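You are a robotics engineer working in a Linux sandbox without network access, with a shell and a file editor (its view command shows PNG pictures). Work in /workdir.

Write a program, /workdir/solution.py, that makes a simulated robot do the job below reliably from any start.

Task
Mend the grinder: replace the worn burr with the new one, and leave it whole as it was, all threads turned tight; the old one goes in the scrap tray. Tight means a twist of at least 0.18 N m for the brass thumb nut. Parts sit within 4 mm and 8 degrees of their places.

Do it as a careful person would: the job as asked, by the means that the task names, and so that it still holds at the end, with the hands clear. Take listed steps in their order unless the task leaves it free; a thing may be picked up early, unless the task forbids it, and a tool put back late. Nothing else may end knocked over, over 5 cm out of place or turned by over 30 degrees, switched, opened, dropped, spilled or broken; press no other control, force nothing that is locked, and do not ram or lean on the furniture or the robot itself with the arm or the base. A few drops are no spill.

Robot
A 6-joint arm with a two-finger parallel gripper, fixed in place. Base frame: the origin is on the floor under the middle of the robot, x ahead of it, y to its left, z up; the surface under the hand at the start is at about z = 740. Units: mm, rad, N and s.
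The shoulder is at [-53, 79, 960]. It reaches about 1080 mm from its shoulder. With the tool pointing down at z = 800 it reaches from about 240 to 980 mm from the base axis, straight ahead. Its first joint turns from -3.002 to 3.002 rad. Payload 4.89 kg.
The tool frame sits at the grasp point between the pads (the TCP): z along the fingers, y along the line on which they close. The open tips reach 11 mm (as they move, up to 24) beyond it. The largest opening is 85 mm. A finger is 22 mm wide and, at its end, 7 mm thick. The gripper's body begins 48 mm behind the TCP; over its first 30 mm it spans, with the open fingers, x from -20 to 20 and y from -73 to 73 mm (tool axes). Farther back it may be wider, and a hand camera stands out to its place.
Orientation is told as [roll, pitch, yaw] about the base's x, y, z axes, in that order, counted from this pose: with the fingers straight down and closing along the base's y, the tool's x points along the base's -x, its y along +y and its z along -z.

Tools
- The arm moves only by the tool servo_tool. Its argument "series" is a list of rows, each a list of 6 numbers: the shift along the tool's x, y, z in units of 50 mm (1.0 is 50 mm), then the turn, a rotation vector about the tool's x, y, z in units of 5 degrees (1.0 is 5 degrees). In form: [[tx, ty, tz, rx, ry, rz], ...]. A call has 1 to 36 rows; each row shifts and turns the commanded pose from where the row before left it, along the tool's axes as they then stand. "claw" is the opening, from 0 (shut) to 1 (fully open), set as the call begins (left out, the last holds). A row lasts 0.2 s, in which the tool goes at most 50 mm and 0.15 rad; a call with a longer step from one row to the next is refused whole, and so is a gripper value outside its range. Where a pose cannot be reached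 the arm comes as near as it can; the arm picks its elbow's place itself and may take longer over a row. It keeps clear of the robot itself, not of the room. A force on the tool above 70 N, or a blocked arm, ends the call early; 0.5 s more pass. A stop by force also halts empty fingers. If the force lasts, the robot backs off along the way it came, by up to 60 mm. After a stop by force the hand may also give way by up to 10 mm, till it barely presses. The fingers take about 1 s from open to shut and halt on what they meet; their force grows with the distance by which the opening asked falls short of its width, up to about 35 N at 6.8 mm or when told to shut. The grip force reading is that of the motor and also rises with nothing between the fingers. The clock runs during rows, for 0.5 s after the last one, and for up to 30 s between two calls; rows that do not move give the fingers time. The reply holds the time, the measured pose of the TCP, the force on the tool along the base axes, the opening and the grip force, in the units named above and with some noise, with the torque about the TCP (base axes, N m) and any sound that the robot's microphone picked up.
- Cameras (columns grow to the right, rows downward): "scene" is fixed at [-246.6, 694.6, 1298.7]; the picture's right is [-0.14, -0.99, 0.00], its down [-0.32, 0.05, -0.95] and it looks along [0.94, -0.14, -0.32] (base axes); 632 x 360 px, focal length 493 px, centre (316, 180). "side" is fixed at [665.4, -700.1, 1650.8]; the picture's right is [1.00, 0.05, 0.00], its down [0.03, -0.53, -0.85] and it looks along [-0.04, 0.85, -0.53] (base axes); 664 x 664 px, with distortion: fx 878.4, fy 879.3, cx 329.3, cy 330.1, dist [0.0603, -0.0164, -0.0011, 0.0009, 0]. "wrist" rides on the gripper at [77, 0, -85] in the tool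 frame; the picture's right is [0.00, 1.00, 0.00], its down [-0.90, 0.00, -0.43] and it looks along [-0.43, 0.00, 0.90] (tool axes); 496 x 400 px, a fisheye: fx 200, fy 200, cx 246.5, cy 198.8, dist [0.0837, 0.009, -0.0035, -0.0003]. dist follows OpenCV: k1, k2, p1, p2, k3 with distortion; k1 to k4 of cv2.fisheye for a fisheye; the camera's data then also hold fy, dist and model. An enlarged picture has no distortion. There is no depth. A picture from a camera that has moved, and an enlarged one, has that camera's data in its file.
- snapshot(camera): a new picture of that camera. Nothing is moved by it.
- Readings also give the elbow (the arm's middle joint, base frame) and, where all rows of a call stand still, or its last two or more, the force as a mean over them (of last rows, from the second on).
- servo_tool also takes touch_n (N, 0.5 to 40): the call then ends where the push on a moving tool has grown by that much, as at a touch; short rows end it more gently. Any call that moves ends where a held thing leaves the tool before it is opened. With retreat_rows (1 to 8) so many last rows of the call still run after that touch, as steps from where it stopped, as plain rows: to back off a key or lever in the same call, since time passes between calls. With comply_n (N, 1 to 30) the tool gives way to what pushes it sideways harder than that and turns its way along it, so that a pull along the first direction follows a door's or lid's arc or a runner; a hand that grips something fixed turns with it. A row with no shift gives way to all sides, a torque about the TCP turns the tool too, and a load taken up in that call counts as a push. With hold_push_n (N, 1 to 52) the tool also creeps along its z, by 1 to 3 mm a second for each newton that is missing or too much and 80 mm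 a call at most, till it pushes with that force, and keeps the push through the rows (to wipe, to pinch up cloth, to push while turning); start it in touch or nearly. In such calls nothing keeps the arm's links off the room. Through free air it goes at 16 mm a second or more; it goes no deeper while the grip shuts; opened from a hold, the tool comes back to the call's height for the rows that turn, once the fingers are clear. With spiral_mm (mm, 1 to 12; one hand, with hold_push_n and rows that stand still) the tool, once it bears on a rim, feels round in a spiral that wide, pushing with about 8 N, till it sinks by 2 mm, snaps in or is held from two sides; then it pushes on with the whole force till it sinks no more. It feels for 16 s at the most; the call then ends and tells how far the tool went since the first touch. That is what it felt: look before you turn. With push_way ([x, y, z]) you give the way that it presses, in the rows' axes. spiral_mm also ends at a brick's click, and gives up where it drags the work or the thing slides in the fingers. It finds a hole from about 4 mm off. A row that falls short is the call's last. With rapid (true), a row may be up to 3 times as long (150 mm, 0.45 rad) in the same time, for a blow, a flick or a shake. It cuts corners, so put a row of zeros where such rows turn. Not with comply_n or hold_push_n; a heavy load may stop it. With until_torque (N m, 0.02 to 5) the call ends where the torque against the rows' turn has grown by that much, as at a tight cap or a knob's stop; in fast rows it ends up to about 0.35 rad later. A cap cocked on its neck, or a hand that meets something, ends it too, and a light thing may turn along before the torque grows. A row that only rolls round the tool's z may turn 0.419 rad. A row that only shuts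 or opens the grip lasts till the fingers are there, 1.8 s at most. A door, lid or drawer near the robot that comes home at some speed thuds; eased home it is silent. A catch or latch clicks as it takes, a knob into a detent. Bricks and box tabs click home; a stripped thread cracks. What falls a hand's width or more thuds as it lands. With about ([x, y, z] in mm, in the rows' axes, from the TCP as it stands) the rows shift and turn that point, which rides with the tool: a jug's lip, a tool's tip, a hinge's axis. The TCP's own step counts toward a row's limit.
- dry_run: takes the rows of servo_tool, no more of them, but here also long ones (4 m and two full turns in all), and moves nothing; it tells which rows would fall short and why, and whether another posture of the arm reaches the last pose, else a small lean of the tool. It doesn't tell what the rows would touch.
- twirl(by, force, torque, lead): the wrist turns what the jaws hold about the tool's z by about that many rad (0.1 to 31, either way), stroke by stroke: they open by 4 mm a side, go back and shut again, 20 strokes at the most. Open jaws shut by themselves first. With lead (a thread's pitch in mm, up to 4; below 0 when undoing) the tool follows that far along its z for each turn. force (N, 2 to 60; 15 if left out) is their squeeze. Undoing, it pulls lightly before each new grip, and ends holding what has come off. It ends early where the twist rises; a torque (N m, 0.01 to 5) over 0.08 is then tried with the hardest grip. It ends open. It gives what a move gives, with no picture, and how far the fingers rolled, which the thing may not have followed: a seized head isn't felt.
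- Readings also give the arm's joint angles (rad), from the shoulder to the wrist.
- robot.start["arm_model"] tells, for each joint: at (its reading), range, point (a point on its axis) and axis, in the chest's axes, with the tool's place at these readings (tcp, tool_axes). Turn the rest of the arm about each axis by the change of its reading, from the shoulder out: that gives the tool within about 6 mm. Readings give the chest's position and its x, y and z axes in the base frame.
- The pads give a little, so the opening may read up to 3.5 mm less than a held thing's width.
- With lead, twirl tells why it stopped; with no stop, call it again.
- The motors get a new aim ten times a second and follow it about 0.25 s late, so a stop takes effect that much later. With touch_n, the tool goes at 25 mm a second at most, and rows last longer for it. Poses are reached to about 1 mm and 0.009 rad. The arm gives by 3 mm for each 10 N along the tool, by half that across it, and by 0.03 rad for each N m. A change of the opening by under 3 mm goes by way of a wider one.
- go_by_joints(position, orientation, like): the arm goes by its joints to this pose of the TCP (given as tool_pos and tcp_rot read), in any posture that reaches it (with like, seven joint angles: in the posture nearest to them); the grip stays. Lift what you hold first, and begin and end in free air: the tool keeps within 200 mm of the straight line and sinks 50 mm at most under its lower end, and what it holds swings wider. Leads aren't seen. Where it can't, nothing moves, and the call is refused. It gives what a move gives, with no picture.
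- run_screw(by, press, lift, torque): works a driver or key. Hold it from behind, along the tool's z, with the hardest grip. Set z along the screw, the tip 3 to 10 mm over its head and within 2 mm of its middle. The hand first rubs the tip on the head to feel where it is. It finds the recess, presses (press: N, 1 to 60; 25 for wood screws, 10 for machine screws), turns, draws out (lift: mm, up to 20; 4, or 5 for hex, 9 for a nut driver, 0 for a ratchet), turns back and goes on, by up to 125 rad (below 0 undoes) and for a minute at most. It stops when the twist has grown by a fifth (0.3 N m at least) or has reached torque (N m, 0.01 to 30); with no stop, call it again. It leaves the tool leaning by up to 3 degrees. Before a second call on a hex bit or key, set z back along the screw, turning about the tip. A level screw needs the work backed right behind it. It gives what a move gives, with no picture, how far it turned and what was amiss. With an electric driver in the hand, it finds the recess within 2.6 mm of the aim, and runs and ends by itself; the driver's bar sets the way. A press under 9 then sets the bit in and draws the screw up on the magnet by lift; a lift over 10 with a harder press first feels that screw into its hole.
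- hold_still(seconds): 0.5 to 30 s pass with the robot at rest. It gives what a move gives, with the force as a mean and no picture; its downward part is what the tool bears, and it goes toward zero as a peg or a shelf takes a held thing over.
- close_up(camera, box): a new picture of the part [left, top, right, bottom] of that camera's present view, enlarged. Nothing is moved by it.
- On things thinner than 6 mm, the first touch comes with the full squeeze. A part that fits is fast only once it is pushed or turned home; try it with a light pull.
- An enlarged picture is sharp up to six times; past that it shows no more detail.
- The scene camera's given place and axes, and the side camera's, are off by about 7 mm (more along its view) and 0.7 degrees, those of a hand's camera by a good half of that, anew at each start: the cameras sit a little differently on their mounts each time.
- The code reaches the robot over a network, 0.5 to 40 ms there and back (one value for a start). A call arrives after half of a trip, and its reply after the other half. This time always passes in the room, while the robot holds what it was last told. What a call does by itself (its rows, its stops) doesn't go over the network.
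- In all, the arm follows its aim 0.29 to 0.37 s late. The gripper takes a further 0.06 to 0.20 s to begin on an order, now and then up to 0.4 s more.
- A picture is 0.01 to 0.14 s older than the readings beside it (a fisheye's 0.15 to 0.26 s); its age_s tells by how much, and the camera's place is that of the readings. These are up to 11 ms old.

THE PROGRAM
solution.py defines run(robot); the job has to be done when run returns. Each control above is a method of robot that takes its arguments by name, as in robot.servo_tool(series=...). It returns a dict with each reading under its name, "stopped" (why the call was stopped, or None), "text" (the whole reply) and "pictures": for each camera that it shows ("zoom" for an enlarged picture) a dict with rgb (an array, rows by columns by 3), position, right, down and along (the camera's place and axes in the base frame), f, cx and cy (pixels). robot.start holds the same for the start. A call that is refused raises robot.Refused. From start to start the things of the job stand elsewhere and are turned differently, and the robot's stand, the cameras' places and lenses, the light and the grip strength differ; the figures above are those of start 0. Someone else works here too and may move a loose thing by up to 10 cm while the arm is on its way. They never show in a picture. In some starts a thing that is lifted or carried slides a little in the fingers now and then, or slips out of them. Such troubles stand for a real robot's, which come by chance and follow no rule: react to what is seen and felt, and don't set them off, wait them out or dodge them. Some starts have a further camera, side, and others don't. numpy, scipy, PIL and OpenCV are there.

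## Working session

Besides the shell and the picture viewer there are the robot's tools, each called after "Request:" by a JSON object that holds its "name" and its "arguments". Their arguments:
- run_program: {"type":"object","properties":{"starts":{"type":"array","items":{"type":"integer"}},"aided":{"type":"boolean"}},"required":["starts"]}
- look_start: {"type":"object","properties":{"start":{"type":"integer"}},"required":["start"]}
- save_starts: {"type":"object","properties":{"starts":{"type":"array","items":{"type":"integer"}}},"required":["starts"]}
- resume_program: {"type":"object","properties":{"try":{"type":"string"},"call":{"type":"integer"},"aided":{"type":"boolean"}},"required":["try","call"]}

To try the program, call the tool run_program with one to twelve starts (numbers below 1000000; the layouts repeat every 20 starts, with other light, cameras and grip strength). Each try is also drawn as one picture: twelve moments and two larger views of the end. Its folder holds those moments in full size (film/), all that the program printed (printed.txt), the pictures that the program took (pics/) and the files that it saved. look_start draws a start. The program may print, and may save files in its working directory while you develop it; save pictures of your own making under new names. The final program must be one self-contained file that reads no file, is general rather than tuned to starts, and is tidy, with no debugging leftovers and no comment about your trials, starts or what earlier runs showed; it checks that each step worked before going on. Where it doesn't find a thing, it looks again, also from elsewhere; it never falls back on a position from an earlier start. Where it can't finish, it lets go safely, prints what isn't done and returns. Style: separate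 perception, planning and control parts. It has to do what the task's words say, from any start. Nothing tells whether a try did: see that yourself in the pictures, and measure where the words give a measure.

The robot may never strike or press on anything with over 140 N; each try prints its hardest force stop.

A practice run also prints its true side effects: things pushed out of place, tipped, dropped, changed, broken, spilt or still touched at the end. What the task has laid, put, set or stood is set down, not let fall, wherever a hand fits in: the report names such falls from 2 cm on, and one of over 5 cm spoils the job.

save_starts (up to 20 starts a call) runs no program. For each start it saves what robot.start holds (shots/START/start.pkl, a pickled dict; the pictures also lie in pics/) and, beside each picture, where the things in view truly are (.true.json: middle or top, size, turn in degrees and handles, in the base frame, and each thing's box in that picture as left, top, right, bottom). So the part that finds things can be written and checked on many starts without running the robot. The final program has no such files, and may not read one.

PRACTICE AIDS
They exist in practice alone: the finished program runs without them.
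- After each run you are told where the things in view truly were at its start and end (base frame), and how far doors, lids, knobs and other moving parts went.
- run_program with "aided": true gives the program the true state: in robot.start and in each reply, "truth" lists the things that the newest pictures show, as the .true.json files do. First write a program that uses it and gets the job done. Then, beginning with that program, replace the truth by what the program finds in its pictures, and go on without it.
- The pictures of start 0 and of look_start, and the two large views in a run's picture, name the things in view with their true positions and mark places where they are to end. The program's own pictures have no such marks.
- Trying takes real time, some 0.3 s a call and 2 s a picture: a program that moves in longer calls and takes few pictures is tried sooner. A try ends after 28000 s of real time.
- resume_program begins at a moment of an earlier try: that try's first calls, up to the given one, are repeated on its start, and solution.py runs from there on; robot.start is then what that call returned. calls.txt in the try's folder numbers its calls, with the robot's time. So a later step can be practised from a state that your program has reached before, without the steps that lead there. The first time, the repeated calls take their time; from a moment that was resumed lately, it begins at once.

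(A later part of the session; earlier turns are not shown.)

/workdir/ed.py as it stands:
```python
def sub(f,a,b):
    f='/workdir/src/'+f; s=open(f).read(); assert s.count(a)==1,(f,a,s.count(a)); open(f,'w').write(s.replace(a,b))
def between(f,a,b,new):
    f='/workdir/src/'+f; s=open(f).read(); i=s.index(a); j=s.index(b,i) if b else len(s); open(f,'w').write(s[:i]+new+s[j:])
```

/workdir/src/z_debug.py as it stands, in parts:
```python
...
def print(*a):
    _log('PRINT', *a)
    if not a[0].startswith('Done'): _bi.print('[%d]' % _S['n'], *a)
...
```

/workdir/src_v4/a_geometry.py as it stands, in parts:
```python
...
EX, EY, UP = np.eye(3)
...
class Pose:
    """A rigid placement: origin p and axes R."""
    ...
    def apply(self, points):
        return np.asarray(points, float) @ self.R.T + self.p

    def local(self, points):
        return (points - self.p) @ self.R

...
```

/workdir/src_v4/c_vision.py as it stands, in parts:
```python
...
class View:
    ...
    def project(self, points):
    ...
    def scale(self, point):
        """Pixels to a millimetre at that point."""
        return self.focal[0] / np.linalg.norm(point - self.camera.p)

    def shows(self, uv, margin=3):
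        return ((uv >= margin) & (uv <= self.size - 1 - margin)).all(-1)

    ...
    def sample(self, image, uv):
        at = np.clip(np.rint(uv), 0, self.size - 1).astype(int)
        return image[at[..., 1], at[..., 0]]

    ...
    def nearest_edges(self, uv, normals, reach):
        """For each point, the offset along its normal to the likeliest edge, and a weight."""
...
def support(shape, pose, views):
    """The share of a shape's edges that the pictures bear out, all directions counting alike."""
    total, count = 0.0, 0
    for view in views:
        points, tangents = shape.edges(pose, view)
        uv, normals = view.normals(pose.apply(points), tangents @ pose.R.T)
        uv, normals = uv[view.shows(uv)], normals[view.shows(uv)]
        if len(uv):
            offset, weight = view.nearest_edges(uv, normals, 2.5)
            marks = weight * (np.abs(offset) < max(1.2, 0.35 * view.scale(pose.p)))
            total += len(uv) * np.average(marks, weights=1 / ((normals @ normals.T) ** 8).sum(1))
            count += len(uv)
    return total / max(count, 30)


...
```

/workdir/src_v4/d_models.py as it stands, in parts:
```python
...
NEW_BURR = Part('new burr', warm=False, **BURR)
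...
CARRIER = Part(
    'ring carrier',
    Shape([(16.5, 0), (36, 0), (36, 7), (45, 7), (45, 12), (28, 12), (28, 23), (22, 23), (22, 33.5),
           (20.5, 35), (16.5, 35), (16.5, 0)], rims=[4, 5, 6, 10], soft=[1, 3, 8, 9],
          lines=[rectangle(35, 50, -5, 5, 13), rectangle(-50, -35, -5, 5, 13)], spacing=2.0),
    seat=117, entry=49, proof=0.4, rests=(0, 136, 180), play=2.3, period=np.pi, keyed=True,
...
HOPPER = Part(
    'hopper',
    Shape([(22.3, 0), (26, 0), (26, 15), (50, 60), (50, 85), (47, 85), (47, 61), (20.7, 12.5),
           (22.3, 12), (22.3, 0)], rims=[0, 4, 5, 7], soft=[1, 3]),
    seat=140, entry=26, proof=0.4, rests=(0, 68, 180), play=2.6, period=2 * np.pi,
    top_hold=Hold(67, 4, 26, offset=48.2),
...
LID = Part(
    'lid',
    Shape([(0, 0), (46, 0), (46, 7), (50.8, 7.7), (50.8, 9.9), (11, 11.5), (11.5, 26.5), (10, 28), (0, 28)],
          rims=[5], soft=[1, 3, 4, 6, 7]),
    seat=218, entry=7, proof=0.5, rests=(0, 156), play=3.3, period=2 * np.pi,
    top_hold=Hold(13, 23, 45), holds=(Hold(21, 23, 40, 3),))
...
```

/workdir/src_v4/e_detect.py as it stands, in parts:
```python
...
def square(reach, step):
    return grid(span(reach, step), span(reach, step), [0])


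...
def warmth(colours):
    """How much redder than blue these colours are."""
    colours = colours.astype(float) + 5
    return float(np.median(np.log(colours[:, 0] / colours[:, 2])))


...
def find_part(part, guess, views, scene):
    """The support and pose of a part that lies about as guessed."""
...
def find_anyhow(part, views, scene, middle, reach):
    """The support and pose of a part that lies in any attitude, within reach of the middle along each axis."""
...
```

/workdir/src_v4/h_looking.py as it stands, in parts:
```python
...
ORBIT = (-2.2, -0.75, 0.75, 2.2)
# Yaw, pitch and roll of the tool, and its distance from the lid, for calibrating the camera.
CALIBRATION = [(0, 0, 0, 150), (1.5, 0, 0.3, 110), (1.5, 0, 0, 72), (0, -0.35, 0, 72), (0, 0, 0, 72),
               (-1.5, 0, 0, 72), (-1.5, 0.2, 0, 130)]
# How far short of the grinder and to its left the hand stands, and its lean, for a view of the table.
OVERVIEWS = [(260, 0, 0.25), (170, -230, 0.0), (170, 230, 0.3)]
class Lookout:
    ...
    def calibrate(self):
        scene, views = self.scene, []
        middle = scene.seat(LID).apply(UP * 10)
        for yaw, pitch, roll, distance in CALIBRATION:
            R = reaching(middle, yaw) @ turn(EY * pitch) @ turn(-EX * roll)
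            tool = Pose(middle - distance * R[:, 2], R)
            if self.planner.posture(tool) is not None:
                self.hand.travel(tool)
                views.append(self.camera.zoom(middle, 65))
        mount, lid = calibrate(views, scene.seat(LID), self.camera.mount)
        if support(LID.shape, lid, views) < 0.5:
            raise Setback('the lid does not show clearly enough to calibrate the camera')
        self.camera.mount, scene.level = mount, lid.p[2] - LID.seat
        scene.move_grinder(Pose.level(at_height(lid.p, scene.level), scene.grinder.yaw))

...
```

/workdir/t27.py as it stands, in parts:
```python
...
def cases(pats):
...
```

```bash
cd /workdir && python3 - <<'E'
from ed import *
sub('c_vision.py','''            offset, weight = view.nearest_edges(uv, normals, 2.5)
            marks = weight * (np.abs(offset) < max(1.2, 0.35 * view.scale(pose.p)))
''','''            slack = max(1.2, view.doubt(pose.p) * view.scale(pose.p))
            offset, weight = view.nearest_edges(uv, normals, max(2.5, 0.7 * slack))
            marks = weight * (np.abs(offset) < slack)
''')
sub('c_vision.py','''    def shows(self, uv, margin=3):''','''    def doubt(self, point):
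        """By how many millimetres the calibration may misplace that point."""
        return 0.35 * max(1.0, np.linalg.norm(point - self.camera.p) / 220) ** 2

    def shows(self, uv, margin=3):''')
sub('h_looking.py','''# Yaw, pitch and roll of the tool, and its distance from the lid, for calibrating the camera.
CALIBRATION = [(0, 0, 0, 150), (1.5, 0, 0.3, 110), (1.5, 0, 0, 72), (0, -0.35, 0, 72), (0, 0, 0, 72),
               (-1.5, 0, 0, 72), (-1.5, 0.2, 0, 130)]
''','''# Yaw, pitch and roll of the tool, and the lid's place in its frame, for calibrating the camera.
CALIBRATION = [(0, 0, 0, (-40, 0, 210)), (1.5, 0, 0.3, (0, 0, 110)), (1.5, 0, 0, (0, 0, 72)),
               (0, -0.35, 0, (0, 0, 72)), (0, 0, 0, (30, -40, 72)), (0, 0, 0, (30, 40, 72)), (0, 0, 0, (0, 0, 72)),
               (-1.5, 0, 0, (0, 0, 72)), (-1.5, 0, 0, (60, 0, 100)), (-1.5, 0.2, 0, (-30, 0, 150))]
''')
sub('h_looking.py','for yaw, pitch, roll, distance in CALIBRATION:','for yaw, pitch, roll, place in CALIBRATION:')
sub('h_looking.py','tool = Pose(middle - distance * R[:, 2], R)','tool = Pose(middle - R @ place, R)')
E
cat > t34.py <<'E'
from t27 import *
for run,n,kind,part,V,S,mid,reach,q0,err in cases(['028_start1(29|31|33|30|34|32)']):
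    if run[-3:]=='133' and n>45 or run[-3:]in('129','131') and n>100: continue
    if part is not LID and not (kind=='ANYHOW' and part in(NEW_BURR,HOPPER,CARRIER)): continue
    if kind=='PART': q,pose=find_part(part,S.poses[part],V,S)
    else:
        S.missing=part; z=S.grinder.local(mid)[2]
        q,pose=find_anyhow(part,V,S,mid,np.array([reach,reach,reach if reach<17 else (z-108 if z>100 else z)]))
    if pose is None: continue
    patch=pose.apply(UP*part.height*0.7+square(0.5*part.radius,1.0)); col=np.vstack([v.sample(v.rgb,v.project(patch)) for v in V])
    print(run[-3:],n,kind,part.name,reach,'err %.0f tilt %.0f q0 %.2f q %.2f'%(err,np.degrees(pose.tilt),q0,q),'warm %.2f'%(warmth(col)-S.table.warmth),flush=True)
E
timeout 570 python3 t34.py
```

```text
129 33 ANYHOW new burr 21.0 err 0 tilt 0 q0 0.87 q 0.86 warm -0.06
129 37 PART lid None err 0 tilt 0 q0 0.94 q 0.94 warm -0.03
129 54 ANYHOW lid 62.0 err 236 tilt 177 q0 0.65 q 0.65 warm 0.37
129 63 ANYHOW lid 16.0 err 237 tilt 177 q0 0.54 q 0.56 warm 0.35
129 71 PART lid None err 237 tilt 177 q0 0.42 q 0.49 warm 0.39
129 79 ANYHOW lid 62.0 err 236 tilt 177 q0 0.61 q 0.62 warm 0.37
129 88 ANYHOW lid 16.0 err 236 tilt 178 q0 0.54 q 0.56 warm 0.35
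129 96 PART lid None err 236 tilt 177 q0 0.59 q 0.59 warm 0.39
130 33 ANYHOW new burr 21.0 err 0 tilt 0 q0 0.86 q 0.86 warm -0.03
130 37 PART lid None err 1 tilt 0 q0 0.96 q 0.95 warm -0.03
130 53 PART lid None err 1 tilt 0 q0 0.96 q 0.96 warm -0.00
130 328 PART lid None err 1 tilt 0 q0 0.95 q 0.95 warm -0.01
130 345 ANYHOW lid 34.0 err 1 tilt 0 q0 0.83 q 0.95 warm -0.02
130 353 PART lid None err 1 tilt 0 q0 0.97 q 0.96 warm -0.00
130 370 ANYHOW lid 34.0 err 1 tilt 1 q0 0.79 q 0.94 warm -0.02
130 378 PART lid None err 1 tilt 0 q0 0.97 q 0.97 warm -0.01
130 395 ANYHOW lid 34.0 err 1 tilt 0 q0 0.84 q 0.94 warm -0.02
130 403 PART lid None err 1 tilt 0 q0 0.96 q 0.96 warm -0.00
130 420 ANYHOW lid 34.0 err 1 tilt 0 q0 0.88 q 0.94 warm -0.03
130 428 PART lid None err 1 tilt 0 q0 0.96 q 0.96 warm -0.01
130 443 PART lid None err 1 tilt 0 q0 0.96 q 0.97 warm -0.02
131 33 ANYHOW new burr 21.0 err 1 tilt 0 q0 0.81 q 0.80 warm -0.02
131 37 PART lid None err 0 tilt 0 q0 0.93 q 0.92 warm -0.04
131 54 ANYHOW lid 62.0 err 1 tilt 0 q0 0.90 q 0.89 warm -0.05
131 63 ANYHOW lid 16.0 err 0 tilt 0 q0 0.96 q 0.96 warm -0.04
131 80 ANYHOW lid 62.0 err 448 tilt 177 q0 0.62 q 0.62 warm 0.36
131 89 ANYHOW lid 16.0 err 446 tilt 177 q0 0.54 q 0.56 warm 0.35
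131 97 PART lid None err 446 tilt 177 q0 0.46 q 0.51 warm 0.37
132 33 ANYHOW new burr 21.0 err 1 tilt 1 q0 0.71 q 0.91 warm -0.07
132 37 PART lid None err 0 tilt 0 q0 0.97 q 0.97 warm -0.03
132 54 ANYHOW lid 62.0 err 1 tilt 0 q0 0.95 q 0.95 warm -0.03
132 63 ANYHOW lid 16.0 err 1 tilt 0 q0 0.95 q 0.95 warm -0.03
132 78 PART lid None err 1 tilt 0 q0 0.92 q 0.93 warm -0.00
132 99 ANYHOW hopper 62.0 err 167 tilt 94 q0 0.28 q 0.26 warm -0.02
132 109 ANYHOW hopper 34.0 err 1 tilt 68 q0 0.45 q 0.73 warm 0.33
132 353 ANYHOW ring carrier 32.0 err 0 tilt 0 q0 0.80 q 0.80 warm -0.01
132 412 PART lid None err 1 tilt 0 q0 0.94 q 0.94 warm 0.01
132 427 PART lid None err 0 tilt 0 q0 0.96 q 0.95 warm -0.02
133 31 ANYHOW new burr 21.0 err 1 tilt 4 q0 0.41 q 0.66 warm -0.06
133 41 ANYHOW new burr 21.0 err 1 tilt 5 q0 0.40 q 0.75 warm -0.06
134 33 ANYHOW new burr 21.0 err 1 tilt 0 q0 0.87 q 0.87 warm -0.06
134 37 PART lid None err 0 tilt 0 q0 0.96 q 0.95 warm -0.03
134 53 PART lid None err 0 tilt 0 q0 0.96 q 0.96 warm -0.02
134 73 ANYHOW hopper 62.0 err 1 tilt 17 q0 0.73 q 0.73 warm 0.37
134 82 ANYHOW hopper 16.0 err 0 tilt 17 q0 0.75 q 0.78 warm 0.36
134 99 ANYHOW hopper 62.0 err 0 tilt 21 q0 0.72 q 0.72 warm 0.36
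134 108 ANYHOW hopper 16.0 err 0 tilt 22 q0 0.68 q 0.71 warm 0.35
134 442 ANYHOW hopper 62.0 err 184 tilt 11 q0 0.24 q 0.25 warm 0.01
134 452 ANYHOW hopper 34.0 err 2 tilt 68 q0 0.53 q 0.79 warm 0.31
134 495 ANYHOW hopper 34.0 err 2 tilt 5 q0 0.40 q 0.74 warm 0.28
134 513 ANYHOW hopper 34.0 err 1 tilt 0 q0 0.70 q 0.85 warm 0.31
134 540 PART lid None err 0 tilt 0 q0 0.95 q 0.95 warm -0.02
134 555 PART lid None err 1 tilt 0 q0 0.95 q 0.95 warm -0.03
```

```bash
cd /workdir && ls && cat build.sh && wc -l src/*.py && ls runs | tail -5
```

```text
aided.py
base.py
build.sh
calls.sh
dv.py
ed.py
ev.sh
exp.py
exp_orbit.py
lib0.py
mk.sh
mont.py
pics
pt.py
ref.pkl
runs
samp.py
shots
show.py
solution.py
src
src_v1
src_v2
src_v3
src_v4
start0
t1.py
t10.py
t11.py
t12.py
t13.py
t14.py
t15.py
t16.py
t17.py
t18.py
t19.py
t2.py
t20.py
t21.py
t22.py
t23.py
t24.py
t25.py
t26.py
t27.py
t28.py
t29.py
t3.py
t30.py
t31.py
t32.py
t33.py
t34.py
t4.py
t5.py
t6.py
t7.py
t8.py
t9.py
#!/bin/bash
# build.sh [extra files]: solution.py from the pieces; extra files (test harness) are appended
cd /workdir; cat src/[a-y]_*.py "$@" > solution.py; python3 -c "import solution" ; rm -f log.txt; wc -l solution.py
  219 src/a_geometry.py
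  267 src/c_vision.py
  260 src/d_models.py
  238 src/e_detect.py
  306 src/f_planning.py
  259 src/g_control.py
  215 src/h_looking.py
  174 src/i_job.py
   64 src/z_debug.py
   29 src/z_drop.py
 2031 total
028_start131
028_start132
028_start133
028_start134
028_start135
```

```bash
cd /workdir && cat src/a_geometry.py src/c_vision.py src/d_models.py
```

```text
"""Replaces the worn burr of a coffee grinder.

The grinder is taken apart from the top, its parts are parked on the table, the worn burr goes in
the scrap tray, and all is put back over the new burr. Each step is a loop of looking, deciding
and acting, which ends only when a look shows the part where it belongs.
"""

from contextlib import suppress
from dataclasses import dataclass
from functools import lru_cache, partial
from itertools import product

import cv2
import numpy as np
from scipy import ndimage
from scipy.optimize import least_squares
from scipy.spatial.transform import Rotation


class Setback(Exception):
    """A step went wrong; the job looks again and retries."""


class Dropped(Setback):
    """The held part left the fingers."""


class Blocked(Setback):
    """There is no room for the fingers to take a part."""


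class Stuck(Exception):
    """The job cannot go on."""


# =============================================================================
# Geometry (mm, rad, N)
# =============================================================================

EX, EY, UP = np.eye(3)
FLAT = EX + EY


def unit(v):
    return v / np.maximum(np.linalg.norm(v, axis=-1, keepdims=True), 1e-9)


def turn(vector):
    return cv2.Rodrigues(np.array(vector, float))[0]


def turn_between(a, b):
    """The rotation vector, in base axes, that takes the orientation a to b."""
    return Rotation.from_matrix(b @ a.T).as_rotvec()


def swing(a, b):
    """The shortest rotation that takes the direction a to b."""
    return turn(unit(np.cross(a, b)) * angle(a, b))


def angle(a, b):
    return float(np.arccos(np.clip(unit(a) @ unit(b), -1, 1)))


def wrap(a, period=2 * np.pi):
    return (a + period / 2) % period - period / 2


def heading(yaw):
    return np.stack([np.cos(yaw), np.sin(yaw), np.zeros_like(yaw)], -1)


def apart(a, b):
    """Horizontal distance."""
    return np.linalg.norm((a - b) * FLAT, axis=-1)


def at_height(p, z):
    return p * FLAT + z * UP


def bearing(v):
    return float(np.arctan2(v[1], v[0]))


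def circle(count):
    return np.arange(count) * 2 * np.pi / count


def sphere(count):
    """Directions spread evenly all round."""
    z = 1 - (2 * np.arange(count) + 1) / count
    return heading(2.4 * np.arange(count)) * np.sqrt(1 - z * z)[:, None] + np.outer(z, UP)


def grid(*axes):
    return np.stack(np.meshgrid(*axes, indexing='ij'), -1).reshape(-1, len(axes)).astype(float)


def span(reach, step):
    count = int(np.ceil(reach / step))
    return step * np.arange(-count, count + 1)


class Pose:
    """A rigid placement: origin p and axes R."""

    def __init__(self, p=(0, 0, 0), R=np.eye(3)):
        self.p, self.R = np.array(p, float), np.array(R, float)

    @staticmethod
    def level(p, yaw=0.0):
        return Pose(p, turn(UP * yaw))

    def __matmul__(self, other):
        return Pose(self.apply(other.p), self.R @ other.R)

    def apply(self, points):
        return np.asarray(points, float) @ self.R.T + self.p

    def local(self, points):
        return (points - self.p) @ self.R

    def inverse(self):
        return Pose(-self.R.T @ self.p, self.R.T)

    def shifted(self, by):
        return Pose(self.p + by, self.R)

    def turned(self, rotation, about):
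        return Pose(about + rotation @ (self.p - about), rotation @ self.R)

    def toward(self, other, share):
        return Pose(self.p + share * (other.p - self.p), turn(share * turn_between(self.R, other.R)) @ self.R)

    @property
    def axis(self):
        return self.R[:, 2]

    @property
    def tilt(self):
        return angle(self.axis, UP)

    @property
    def yaw(self):
        return bearing(self.R[:, 0])


class Block:
    """A box between two corners in the frame of a pose."""

    def __init__(self, pose, low, high):
        self.pose = pose
        self.low, self.high = np.minimum(low, high).astype(float), np.maximum(low, high).astype(float)

    def distance(self, points):
        q = self.pose.local(points)
        out = np.maximum(self.low - q, q - self.high)
        return np.linalg.norm(np.maximum(out, 0), axis=-1) + np.minimum(out.max(-1), 0)

    def points(self, spacing=1e9):
        return self.pose.apply(grid(*[np.linspace(a, b, 2 + int((b - a) / spacing))
                                      for a, b in zip(self.low, self.high)]))

    def crossed(self, points, eye):
        """Whether the box lies between each point and the eye."""
        q = self.pose.local(points)
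        way = self.pose.local(eye) - q + 1e-9
        a, b = (self.low - q) / way, (self.high - q) / way
        return np.minimum(a, b).max(-1).clip(0) < np.maximum(a, b).min(-1).clip(None, 1)


class Profile:
    """A body turned round the z axis; its corners [(r, z), ...] run counter-clockwise."""

    CELL = 0.25

    def __init__(self, corners):
        self.corners = np.array(corners, float)
        self.low, self.high = np.array([0, self.corners[:, 1].min() - 30]), self.corners.max(0) + 30
        solid = np.zeros(self._cells(self.high) + 1, np.uint8)
        cv2.fillPoly(solid, [self._cells(self.corners)[:, ::-1].astype(np.int32)], 1)
        inside = ndimage.distance_transform_edt(solid)
        self._distance = self.CELL * (ndimage.distance_transform_edt(1 - solid) - np.maximum(inside - 1, 0))

    def _cells(self, rz):
        return np.rint((rz - self.low) / self.CELL).astype(int)

    def distance(self, points):
        rz = np.stack([np.hypot(points[..., 0], points[..., 1]), points[..., 2]], -1)
        near = np.clip(rz, self.low, self.high)
        cells = self._cells(near)
        return self._distance[cells[..., 0], cells[..., 1]] + np.linalg.norm(rz - near, axis=-1)

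    def points(self, spacing=1e9):
        rz = np.vstack([np.linspace(a, b, 1 + int(np.linalg.norm(b - a) / spacing), endpoint=False)
                        for a, b in zip(self.corners, np.roll(self.corners, -1, axis=0))])
        return np.vstack([r * heading(circle(max(16, int(2 * np.pi * r / spacing)))) + z * UP for r, z in rz])

    def crossed(self, points, eye):
        """Whether the body lies between each point on it and the eye."""
        depths = np.geomspace(0.6, 2.5 * np.abs(self.corners).max(), 70)
        return self.distance(points[:, None] + unit(eye - points)[:, None] * depths[:, None]).min(1) < 0


class Turned:
    """A turned body at a pose."""

    def __init__(self, pose, profile):
        self.pose, self.profile = pose, profile

    def distance(self, points):
        return self.profile.distance(self.pose.local(points))

    def points(self, spacing=1e9):
        return self.pose.apply(self.profile.points(spacing))


# =============================================================================
# Perception: pictures, and the fitting of shapes to their edges
# =============================================================================

class View:
    """A picture with its camera; that of the wrist is placed by the tool's pose and its mount."""

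    def __init__(self, picture, tool=None, mount=None, screens=()):
        self.rgb = np.asarray(picture['rgb'])
        self.size = np.array(self.rgb.shape[1::-1])
        axes = np.array([picture['right'], picture['down'], picture['along']], float).T
        self.camera = tool @ mount if mount else Pose(picture['position'], axes)
        self.tool, self.screens = tool, screens
        self.focal = np.array([picture['f'], picture.get('fy', picture['f'])], float)
        self.middle = np.array([picture['cx'], picture['cy']], float)
        self.fisheye = picture.get('model') == 'fisheye'
        self.lens = picture.get('dist')
        self._tensors = {}

    def project(self, points):
        q = self.camera.local(points)
        if self.fisheye:
            off = np.maximum(np.hypot(q[..., 0], q[..., 1]), 1e-9)
            a = np.arctan2(off, q[..., 2])
            xy = q[..., :2] * (a * np.polyval([*self.lens[::-1], 1], a * a) / off)[..., None]
        else:
            xy = q[..., :2] / np.maximum(q[..., 2:], 1e-3)
            if self.lens is not None:
                r2 = np.minimum((xy ** 2).sum(-1, keepdims=True), 1)
                xy = xy * (1 + self.lens[0] * r2 + self.lens[1] * r2 ** 2)
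        return xy * self.focal + self.middle

    def scale(self, point):
        """Pixels to a millimetre at that point."""
        return self.focal[0] / np.linalg.norm(point - self.camera.p)

    def doubt(self, point):
        """By how many millimetres the calibration may misplace that point."""
        return 0.35 * max(1.0, np.linalg.norm(point - self.camera.p) / 220) ** 2

    def shows(self, uv, margin=3):
        return ((uv >= margin) & (uv <= self.size - 1 - margin)).all(-1)

    def masked(self, points):
        """Which points lie behind one of the screens, such as the hand."""
        hidden = np.zeros(len(points), bool)
        for block in self.screens:
            hidden |= block.crossed(points, self.camera.p)
        return hidden

    def sample(self, image, uv):
        at = np.clip(np.rint(uv), 0, self.size - 1).astype(int)
        return image[at[..., 1], at[..., 0]]

    def normals(self, points, tangents):
        uv = self.project(points)
        return uv, unit(self.project(points + 0.2 * tangents) - uv)[..., ::-1] * [1, -1]

    def tensor(self, blur):
        """Per pixel: the squared colour slope, its two directional parts, and the noise floor."""
        blur = max(1.0, round(2 * blur) / 2)
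        if blur not in self._tensors:
            tone = cv2.GaussianBlur(np.log(self.rgb.astype(np.float32) + 20), (0, 0), blur)
            gy, gx = np.gradient(tone, axis=(0, 1))
            xx, yy, xy = (gx * gx).mean(2), (gy * gy).mean(2), (gx * gy).mean(2)
            floor = max(4 * np.percentile(xx + yy, 25), (0.004 / blur) ** 2)
            self._tensors[blur] = np.dstack([xx + yy, xx - yy, 2 * xy]), floor
        return self._tensors[blur]

    def agreement(self, uv, normals, blur):
        """From -1 to 1 for each point: does an edge with that normal pass there?"""
        tensor, floor = self.tensor(blur)
        t = self.sample(tensor, uv)
        nx, ny = normals[..., 0], normals[..., 1]
        along = t[..., 1] * (nx * nx - ny * ny) + t[..., 2] * 2 * nx * ny
        return along / (t[..., 0] + floor) * self.shows(uv)

    def sharp_edges(self, blur):
        """Per pixel: the two directional parts of the sharp edges near it, weighed against all round it."""
        tensor = cv2.GaussianBlur(self.tensor(blur / 3)[0], (0, 0), 0.7 * blur)
        floor = cv2.GaussianBlur(tensor[..., 0], (0, 0), 2.5 * blur) + (0.03 / blur) ** 2
        return tensor[..., 1:] / (tensor[..., 0] + floor)[..., None]

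    def nearest_edges(self, uv, normals, reach):
        """For each point, the offset along its normal to the likeliest edge, and a weight."""
        if not len(uv):
            return np.zeros((2, 0))
        tensor, floor = self.tensor(1.0)
        steps = span(reach + 1, 0.5)
        probe = (uv[:, None] + steps[:, None] * normals[:, None]).astype(np.float32)
        t = cv2.remap(tensor, probe[..., 0], probe[..., 1], cv2.INTER_CUBIC)
        nx, ny = normals[:, :1], normals[:, 1:]
        power = np.maximum(t[..., 1] * (nx * nx - ny * ny) + t[..., 2] * 2 * nx * ny, 0)
        slope = np.sqrt(power)
        left, mid, right = slope[:, :-2], slope[:, 1:-1], slope[:, 2:]
        clear = (power / (np.abs(t[..., 0]) + floor))[:, 1:-1]
        merit = ((mid > left) & (mid >= right) & (clear > 0.4)) * np.sqrt(mid) \
            * np.exp(-0.5 * (steps[1:-1] / reach) ** 2)
        best = np.arange(len(uv)), merit.argmax(1)
        bend = np.minimum(left[best] - 2 * mid[best] + right[best], -1e-9)
        offset = steps[1:-1][best[1]] + 0.25 * np.clip((left[best] - right[best]) / bend, -1, 1)
        return offset, np.minimum(clear[best], 1) * (merit[best] > 0) * self.shows(uv)


class Shape:
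    """The edges of a thing: those of a turned profile, and further straight ones.

    rims lists the profile's corners that always show as edges, soft those that show only in
    outline; lobes gives the height of six waves round some of the rims.
    """

    def __init__(self, corners=(), rims=(), soft=(), lobes=None, lines=(), spacing=3.0):
        self.corners = np.array(corners, float).reshape(-1, 2)
        self.profile = Profile(corners) if corners else None
        self.spacing = spacing
        self._soft = {i: self._rim(*self.corners[i], 0) for i in soft}
        curves = [self._rim(*self.corners[i], (lobes or {}).get(i, 0)) for i in rims]
        curves += [self._line(np.array(a, float), np.array(b, float))
                   for line in lines for a, b in zip(line, line[1:])]
        self.points, self.tangents = map(np.vstack, zip(*curves))

    def _rim(self, r, z, wave):
        a = circle(max(24, int(2 * np.pi * r / self.spacing)))
        ring = [heading(b) * (r + wave * np.cos(6 * b))[:, None] + z * UP for b in (a, a + 1e-3)]
        return ring[0], unit(ring[1] - ring[0])

    def _line(self, a, b):
        count = max(1, int(np.linalg.norm(b - a) / self.spacing))
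        return a + np.outer((np.arange(count) + 0.5) / count, b - a), np.tile(unit(b - a), (count, 1))

    def _outline(self, eye):
        """Where the turned surface bends away from the eye: on its flanks and at its soft corners."""
        reach = max(np.hypot(eye[0], eye[1]), 1e-6)
        for (r0, z0), (r1, z1) in zip(self.corners, self.corners[1:]):
            if z1 - z0 > 1:
                cosine = (r0 + (r0 - r1) * (z0 - eye[2]) / (z1 - z0)) / reach
                for side in (-1, 1) if abs(cosine) < 1 else ():
                    way = heading(bearing(eye) + side * np.arccos(cosine))
                    yield self._line(way * r0 + z0 * UP, way * r1 + z1 * UP)
        for corner, (points, tangents) in self._soft.items():
            sight = np.c_[np.cross(tangents, UP) @ eye, np.full(len(points), eye[2])] - self.corners[corner]
            before, after = np.diff(self.corners[corner - 1:corner + 2], axis=0)[:, ::-1] * [1, -1]
            grazed = (sight @ before) * (sight @ after) < 0
            yield points[grazed], tangents[grazed]

    def facing(self, eye):
        """Points and tangents of the edges that show from the eye, all in the shape's frame."""
        points, tangents = map(np.vstack, zip((self.points, self.tangents), *self._outline(eye)))
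        seen = ~self.profile.crossed(points, eye) if self.profile else slice(None)
        return points[seen], tangents[seen]

    def edges(self, pose, view):
        """The edges that face the view and are not behind its screens."""
        points, tangents = self.facing(pose.local(view.camera.p))
        seen = ~view.masked(pose.apply(points))
        return points[seen], tangents[seen]


def support(shape, pose, views):
    """The share of a shape's edges that the pictures bear out, all directions counting alike."""
    total, count = 0.0, 0
    for view in views:
        points, tangents = shape.edges(pose, view)
        uv, normals = view.normals(pose.apply(points), tangents @ pose.R.T)
< truncated lines 384-425 >
... step, -3, 0)).astype(np.int16)
    casts = []
    for view in views:
        uv = view.project(middle + shifts)
        edges = view.sample(view.sharp_edges(0.5 * step * view.scale(middle)), uv) * view.shows(uv)[:, None]
        casts.append([(60 * edges @ way[:2]).astype(np.int16) for way in heading(circle(8))])
    results = []
    for pose in poses:
        lattices, places = [clash] * 60, [some(skin)]
        for view, cast in zip(views, casts):
            points, tangents = map(some, shape.facing(pose.local(view.camera.p)))
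            normals = view.normals(pose.apply(points), tangents @ pose.R.T)[1]
            lattices += [cast[round(bearing(normal) * 8 / np.pi) % 8] for normal in normals]
            places.append(points)
        starts = cells[0] + np.rint((pose.apply(np.vstack(places)) - middle) / step).astype(int) @ strides
        total = np.zeros(cells[-1] + 1 - cells[0], np.int16)
        for lattice, start in zip(lattices, starts):
            total += lattice[start:start + len(total)]
        marks = total[cells - cells[0]]
        results.append((marks.max(), pose.shifted(shifts[cells[marks.argmax()]])))
    return [pose for _, pose in sorted(results, key=lambda result: -result[0])]


def match_edges(shape, pose, views, reach):
    """Pairs model points with picture edges up to reach (mm) away; gives a misfit function."""
    pairs = []
    for view in views:
        points, tangents = shape.edges(pose, view)
        uv, normals = view.normals(pose.apply(points), tangents @ pose.R.T)
        scale = view.scale(pose.p)
        offset, weight = view.nearest_edges(uv, normals, max(1.5, reach * scale))
        pairs.append((view, points, uv + offset[:, None] * normals,
                      normals * (weight / max(1.0, 0.3 * reach * scale))[:, None]))
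    return lambda trial: np.concatenate(
        [((view.project(trial.apply(points)) - goal) * normals).sum(1)
         for view, points, goal, normals in pairs])


def solve(misfit, start):
    """Robust least squares over unknowns that are each expected to lie within about 1."""
    def terms(x):
        m = misfit(x)
        return np.concatenate([np.sign(m) * np.sqrt(np.log1p(m * m)), x])
    return least_squares(terms, start, max_nfev=15).x


def refine(shape, pose, views, freedom, reach=2.0):
    """Settles a pose on the edges; each row of freedom is a likely shift and turn, in base axes."""
    def moved(start, x):
        twist = x @ freedom
        return Pose(start.p + twist[:3], turn(twist[3:]) @ start.R)

    for share in (1, 0.6, 0.35, 0.2):
        misfit = match_edges(shape, pose, views, reach * share)
        pose = moved(pose, solve(lambda x: misfit(moved(pose, x)), np.zeros(len(freedom))))
    return pose


def freedom(shifts=(), turns=()):
    return np.array([[*s, 0, 0, 0] for s in shifts] + [[0, 0, 0, *t] for t in turns], float)


# =============================================================================
# What the things look like. Each has its origin under its middle, and z up.
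# =============================================================================

TABLE_HEIGHT = 740.0
THREAD_PITCH = 1.25
TIGHT_TORQUE = 0.18


def rectangle(x0, x1, y0, y1, z):
    return [(x0, y0, z), (x1, y0, z), (x1, y1, z), (x0, y1, z), (x0, y0, z)]


@dataclass(frozen=True)
class Hold:
    """A place by which a part can be gripped."""
    height: float           # over the part's foot
    width: float            # between the pads
    opening: float          # of the fingers, to pass it
    leeway: float = 0.0     # how much higher or lower it may be
    offset: float = 0.0     # from the part's axis
    endwise: bool = False   # whether the pads press along that axis

    def felt(self, width, slack):
        """Whether fingers that halt at this width have it between them."""
        return width > 0.8 and abs(width - self.width) < slack


@dataclass(eq=False)
class Part:
    name: str
    shape: Shape
    seat: float             # its foot over the table, when fitted
    entry: float            # how far above the seat it first meets the grinder
    proof: float            # the share of its edges that must show, for it to count as seen
    top_hold: Hold          # where the fingertips are when it is gripped from above
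    holds: tuple            # where the pads can grip it in other attitudes
    rests: tuple            # the tilts, in degrees, at which it can lie still
    play: float = 0.8       # how far off the shaft it may seem when fitted
    facets: int = 24        # the number of directions from which it can be gripped from above
    period: float = 0.0     # the turn after which it sits the same; 0 if any turn will do
    keyed: bool = False     # whether its turn can be seen
    even: bool = False      # whether it is the same upside down
    warm: bool = None       # brown or brass (True) or steel (False), where that tells it apart

    @property
    def radius(self):
        return self.shape.corners[:, 0].max()

    @property
    def height(self):
        return self.shape.corners[:, 1].max()

    @property
    def size(self):
        """How far it extends from its middle."""
        return np.hypot(self.radius, self.height / 2)

    @property
    def lean(self):
        """How far it may lean when it is let go, and still come to stand."""
        return 0.55 * np.arctan2(self.shape.corners[1, 0], self.height / 2)

    def middle(self, pose):
        return pose.apply(UP * self.height / 2)

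    def extent(self, pose):
        """The heights of its lowest and its highest point."""
        r, z = self.shape.corners.T
        along, across = pose.p[2] + z * np.cos(pose.tilt), r * np.sin(pose.tilt)
        return (along - across).min(), (along + across).max()

    def resting(self, R, spot):
        """Its pose when turned by R, with its middle over the spot and its lowest point on that level."""
        pose = Pose(spot - R @ UP * self.height / 2, R)
        return pose.shifted(UP * (spot[2] - self.extent(pose)[0]))

    def nearest_rest(self, pose):
        return min(np.radians(self.rests), key=lambda tilt: abs(tilt - pose.tilt))

    def settled(self, pose, level):
        """The pose that it is likely to take when let go over that level."""
        tilt = self.nearest_rest(pose)
        axis = heading(bearing(pose.axis)) * np.sin(tilt) + UP * np.cos(tilt)
        return self.resting(swing(pose.axis, axis) @ pose.R, at_height(self.middle(pose), level))

    def solid(self, pose):
        return Turned(pose, self.shape.profile)


BURR_SHAPE = Shape([(4.5, 0), (18, 0), (18, 6), (16.4, 14), (12, 24), (4.5, 24), (4.5, 0)],
                   rims=[0, 1, 4, 5], soft=[2, 3], spacing=1.2)
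BURR = dict(shape=BURR_SHAPE, seat=115, entry=46, proof=0.5, rests=(0, 114, 180), top_hold=Hold(2, 35, 47),
            holds=(Hold(4.5, 35.5, 42, 2), Hold(12, 24, 31, endwise=True)))
WORN_BURR = Part('worn burr', warm=True, **BURR)
NEW_BURR = Part('new burr', warm=False, **BURR)
AUGER = Part(
    'auger',
    Shape([(4.4, 0), (11, 0), (11, 12), (4.4, 12), (4.4, 0)], rims=[0, 1, 2, 3],
          lobes={0: 0.25, 1: 0.6, 2: 0.6, 3: 0.25}, spacing=1.0),
    seat=139, entry=22, proof=0.53, rests=(0, 90), facets=6, period=np.pi / 3, keyed=True, even=True, warm=False,
    top_hold=Hold(2, 21.4, 38), holds=(Hold(6, 22, 28, 4), Hold(6, 12, 18, endwise=True)))
NUT = Part(
    'thumb nut',
    Shape([(4.5, 0), (8, 0), (8, 4), (13.9, 4.1), (13.9, 14.8), (4.6, 15), (4.5, 0)],
          rims=[0, 1, 3, 4, 5], spacing=1.2),
    seat=151, entry=10, proof=0.53, rests=(0, 90, 180), play=0.0, warm=True,
    top_hold=Hold(4, 27, 42), holds=(Hold(9.5, 27.5, 34, 3.5), Hold(7.5, 15, 21, endwise=True)))
CARRIER = Part(
    'ring carrier',
    Shape([(16.5, 0), (36, 0), (36, 7), (45, 7), (45, 12), (28, 12), (28, 23), (22, 23), (22, 33.5),
           (20.5, 35), (16.5, 35), (16.5, 0)], rims=[4, 5, 6, 10], soft=[1, 3, 8, 9],
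          lines=[rectangle(35, 50, -5, 5, 13), rectangle(-50, -35, -5, 5, 13)], spacing=2.0),
    seat=117, entry=49, proof=0.4, rests=(0, 136, 180), play=2.3, period=np.pi, keyed=True,
    top_hold=Hold(25, 44, 62), holds=(Hold(30, 44, 54, 2), Hold(3, 72, 84, 1)))
HOPPER = Part(
    'hopper',
    Shape([(22.3, 0), (26, 0), (26, 15), (50, 60), (50, 85), (47, 85), (47, 61), (20.7, 12.5),
           (22.3, 12), (22.3, 0)], rims=[0, 4, 5, 7], soft=[1, 3]),
    seat=140, entry=26, proof=0.4, rests=(0, 68, 180), play=2.6, period=2 * np.pi,
    top_hold=Hold(67, 4, 26, offset=48.2),
    holds=(Hold(74, 4, 26, offset=48.2), Hold(74, 4, 26, offset=-48.2), Hold(8, 52, 66, 2)))
LID = Part(
    'lid',
    Shape([(0, 0), (46, 0), (46, 7), (50.8, 7.7), (50.8, 9.9), (11, 11.5), (11.5, 26.5), (10, 28), (0, 28)],
          rims=[5], soft=[1, 3, 4, 6, 7]),
    seat=218, entry=7, proof=0.5, rests=(0, 156), play=3.3, period=2 * np.pi,
    top_hold=Hold(13, 23, 45), holds=(Hold(21, 23, 40, 3),))

COVERS = [LID, HOPPER, CARRIER, NUT, AUGER]

# The grinder's origin is under its shaft; its slots lie along x and its front looks along -y.
BODY_TOP = rectangle(-54, 54, -54, 54, 106)
GRINDER_BODY = Shape(lines=[BODY_TOP, [(-56.5, -60, 8), (-56.5, -116, 8), (56.5, -116, 8), (56.5, -60, 8)]])
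GRINDER_TOP = Shape(
    [(0, 106), (46.8, 106), (46.8, 123), (38, 123), (38, 110), (20.8, 110), (20.8, 115), (4, 115), (4, 160),
     (3.1, 161), (0, 161)], rims=[2, 3, 6, 9], spacing=2.0,
    lines=[BODY_TOP] + [[(38 * a, 7.4 * b, 123), (46 * a, 8.6 * b, 123)] for a in (-1, 1) for b in (-1, 1)])
TRAY = Shape(lines=[[(-55, 50 * side, 28), (55, 50 * side, 28)] for side in (-1, 1)]
             + [[(65 * side, -40, 28), (65 * side, 40, 28)] for side in (-1, 1)])
TRAY_FLOOR = 4.0
CARD = Shape(lines=[[(-210, 0, 1), (210, 0, 1), (210, 152, 266), (-210, 152, 266), (-210, 0, 1)]], spacing=8.0)


def grinder_solids(pose):
    return [Block(pose, (-55, -55, 0), (55, 55, 108)), Block(pose, (-57, -116, 0), (57, 57, 10)),
            Block(pose, (-16, -90, 30), (16, -55, 85)), Turned(pose, GRINDER_TOP.profile)]


def tray_solids(pose):
    return [Block(pose, (-65, -50, 0), (65, 50, TRAY_FLOOR))] \
        + [Block(pose, (-65, 46 * side, 0), (65, 50 * side, 28)) for side in (-1, 1)] \
        + [Block(pose, (61 * side, -50, 0), (65 * side, 50, 28)) for side in (-1, 1)]


def card_solids(pose):
    return [Block(pose @ Pose(R=turn(EX * np.arctan2(266, 152))), (-210, 0, -165), (210, 308, 0))]


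FULL_OPENING = 85.0
TOOL_DOWN = np.diag([-1.0, 1.0, -1.0])
CAMERA_PLACE = np.array([77.0, 0, -85])
CAMERA_BLOCK = (38, -20, -130), (100, 20, -82)


def tip_reach(width):
    """How far the fingertips stand beyond the TCP."""
    return np.sqrt(57.15 ** 2 - (width / 2 - 5.3) ** 2) - 32.85


def hand_blocks(tool, width):
    """The four pieces of the two fingertips, then the rest of the hand but for its camera."""
    y, z = width / 2, tip_reach(width)
    finger = [((-11, y, z - 12), (11, y + 7, z)), ((-11, y, z - 41), (11, y + 13, z - 12)),
              ((-14, y, z - 55), (14, y + 32, z - 41)), ((-20, 0, -100), (20, min(75, y + 55), min(z - 55, -40)))]
    return [Block(tool, np.multiply(low, (1, side, 1)), np.multiply(high, (1, side, 1)))
            for low, high in finger for side in (-1, 1)] \
        + [Block(tool, (-36, -36, -280), (36, 36, -100)), Block(tool, (-54, -17, -125), (-31, 17, -83))]


class Scene:
    """What is believed of the table and the things on it."""

    def __init__(self):
        self.level = TABLE_HEIGHT
        self.table = self.grinder = self.tray = self.card = self.missing = None
        self.poses = {}
        self.turns = {}

    def seat(self, part):
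        return self.grinder @ Pose.level(UP * part.seat, self.turns.get(part, 0.0))

    def move_grinder(self, pose):
        """Takes the grinder to be at this pose, with all that sits on it."""
        for part, old in self.poses.items():
            if self.on_axis(part, old):
                self.poses[part] = pose @ self.grinder.inverse() @ old
        self.grinder = pose

    def solids(self, but=None):
        fixed = [(self.grinder, grinder_solids), (self.tray, tray_solids), (self.card, card_solids)]
        return [solid for pose, build in fixed if pose for solid in build(pose)] \
            + [part.solid(pose) for part, pose in self.poses.items() if part not in (but, self.missing)]

    def distance(self, points, but=None):
        """From each point to the nearest thing that stands on the table."""
        nearest = np.full(points.shape[:-1], 1e3)
        for solid in self.solids(but):
            nearest = np.minimum(nearest, solid.distance(points))
        return nearest

    def room(self, points, but=None):
        """From each point to the table or the nearest thing on it."""
        return np.minimum(self.distance(points, but), points[..., 2] - self.level)

    def neighbours(self, part, pose):
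        """The parts that lie beside this one, but not in the tray; the topmost first."""
        near = [other for other, at in self.poses.items()
                if other is not part and self.on_table(other, at) == self.on_table(part, pose)
                and apart(at.p, pose.p) < other.radius + part.radius + 60 and not self.in_tray(at.p)]
        return sorted(near, key=lambda other: -other.extent(self.poses[other])[1])

    def screens(self):
        """What hides parts that lie behind it."""
        return [Block(self.grinder, (-52, -52, 0), (52, 52, 102))] if self.grinder else []

    @property
    def berth(self):
        """The further room that the hand keeps from everything, since a missing part may lie on it."""
        return 2 * self.missing.radius if self.missing else 0.0

    def on_axis(self, part, pose):
        return apart(part.middle(pose), self.grinder.p) < 8 and pose.p[2] > self.level + 100

    def seated(self, part, pose):
        return (self.on_axis(part, pose) and abs(pose.p[2] - self.level - part.seat) < 2.5
                and pose.tilt < np.radians(4))

    def corrected(self, part, pose):
        """The pose, rid of the errors that the part's seat or the table rules out."""
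        if self.seated(part, pose):
            return Pose.level(at_height(pose.p, self.level + part.seat), pose.yaw)
        if pose.tilt < 0.09 and abs(pose.p[2] - self.level) < 2.5:
            return Pose.level(at_height(part.middle(pose), self.level), pose.yaw)
        return pose.shifted(UP * max(0, self.level - part.extent(pose)[0]))

    def twisted(self, part, pose):
        return part.keyed and abs(wrap(pose.yaw - self.seat(part).yaw, part.period)) > np.radians(6)

    def on_table(self, part, pose):
        return part.extent(pose)[0] < self.level + 15

    def in_tray(self, point):
        return self.tray is not None and (np.abs(self.tray.local(point))[:2] < (58, 43)).all()

    def floor(self, point):
        """The height of the table, or of the tray's floor, under a point."""
        return self.level + TRAY_FLOOR * self.in_tray(point)
```

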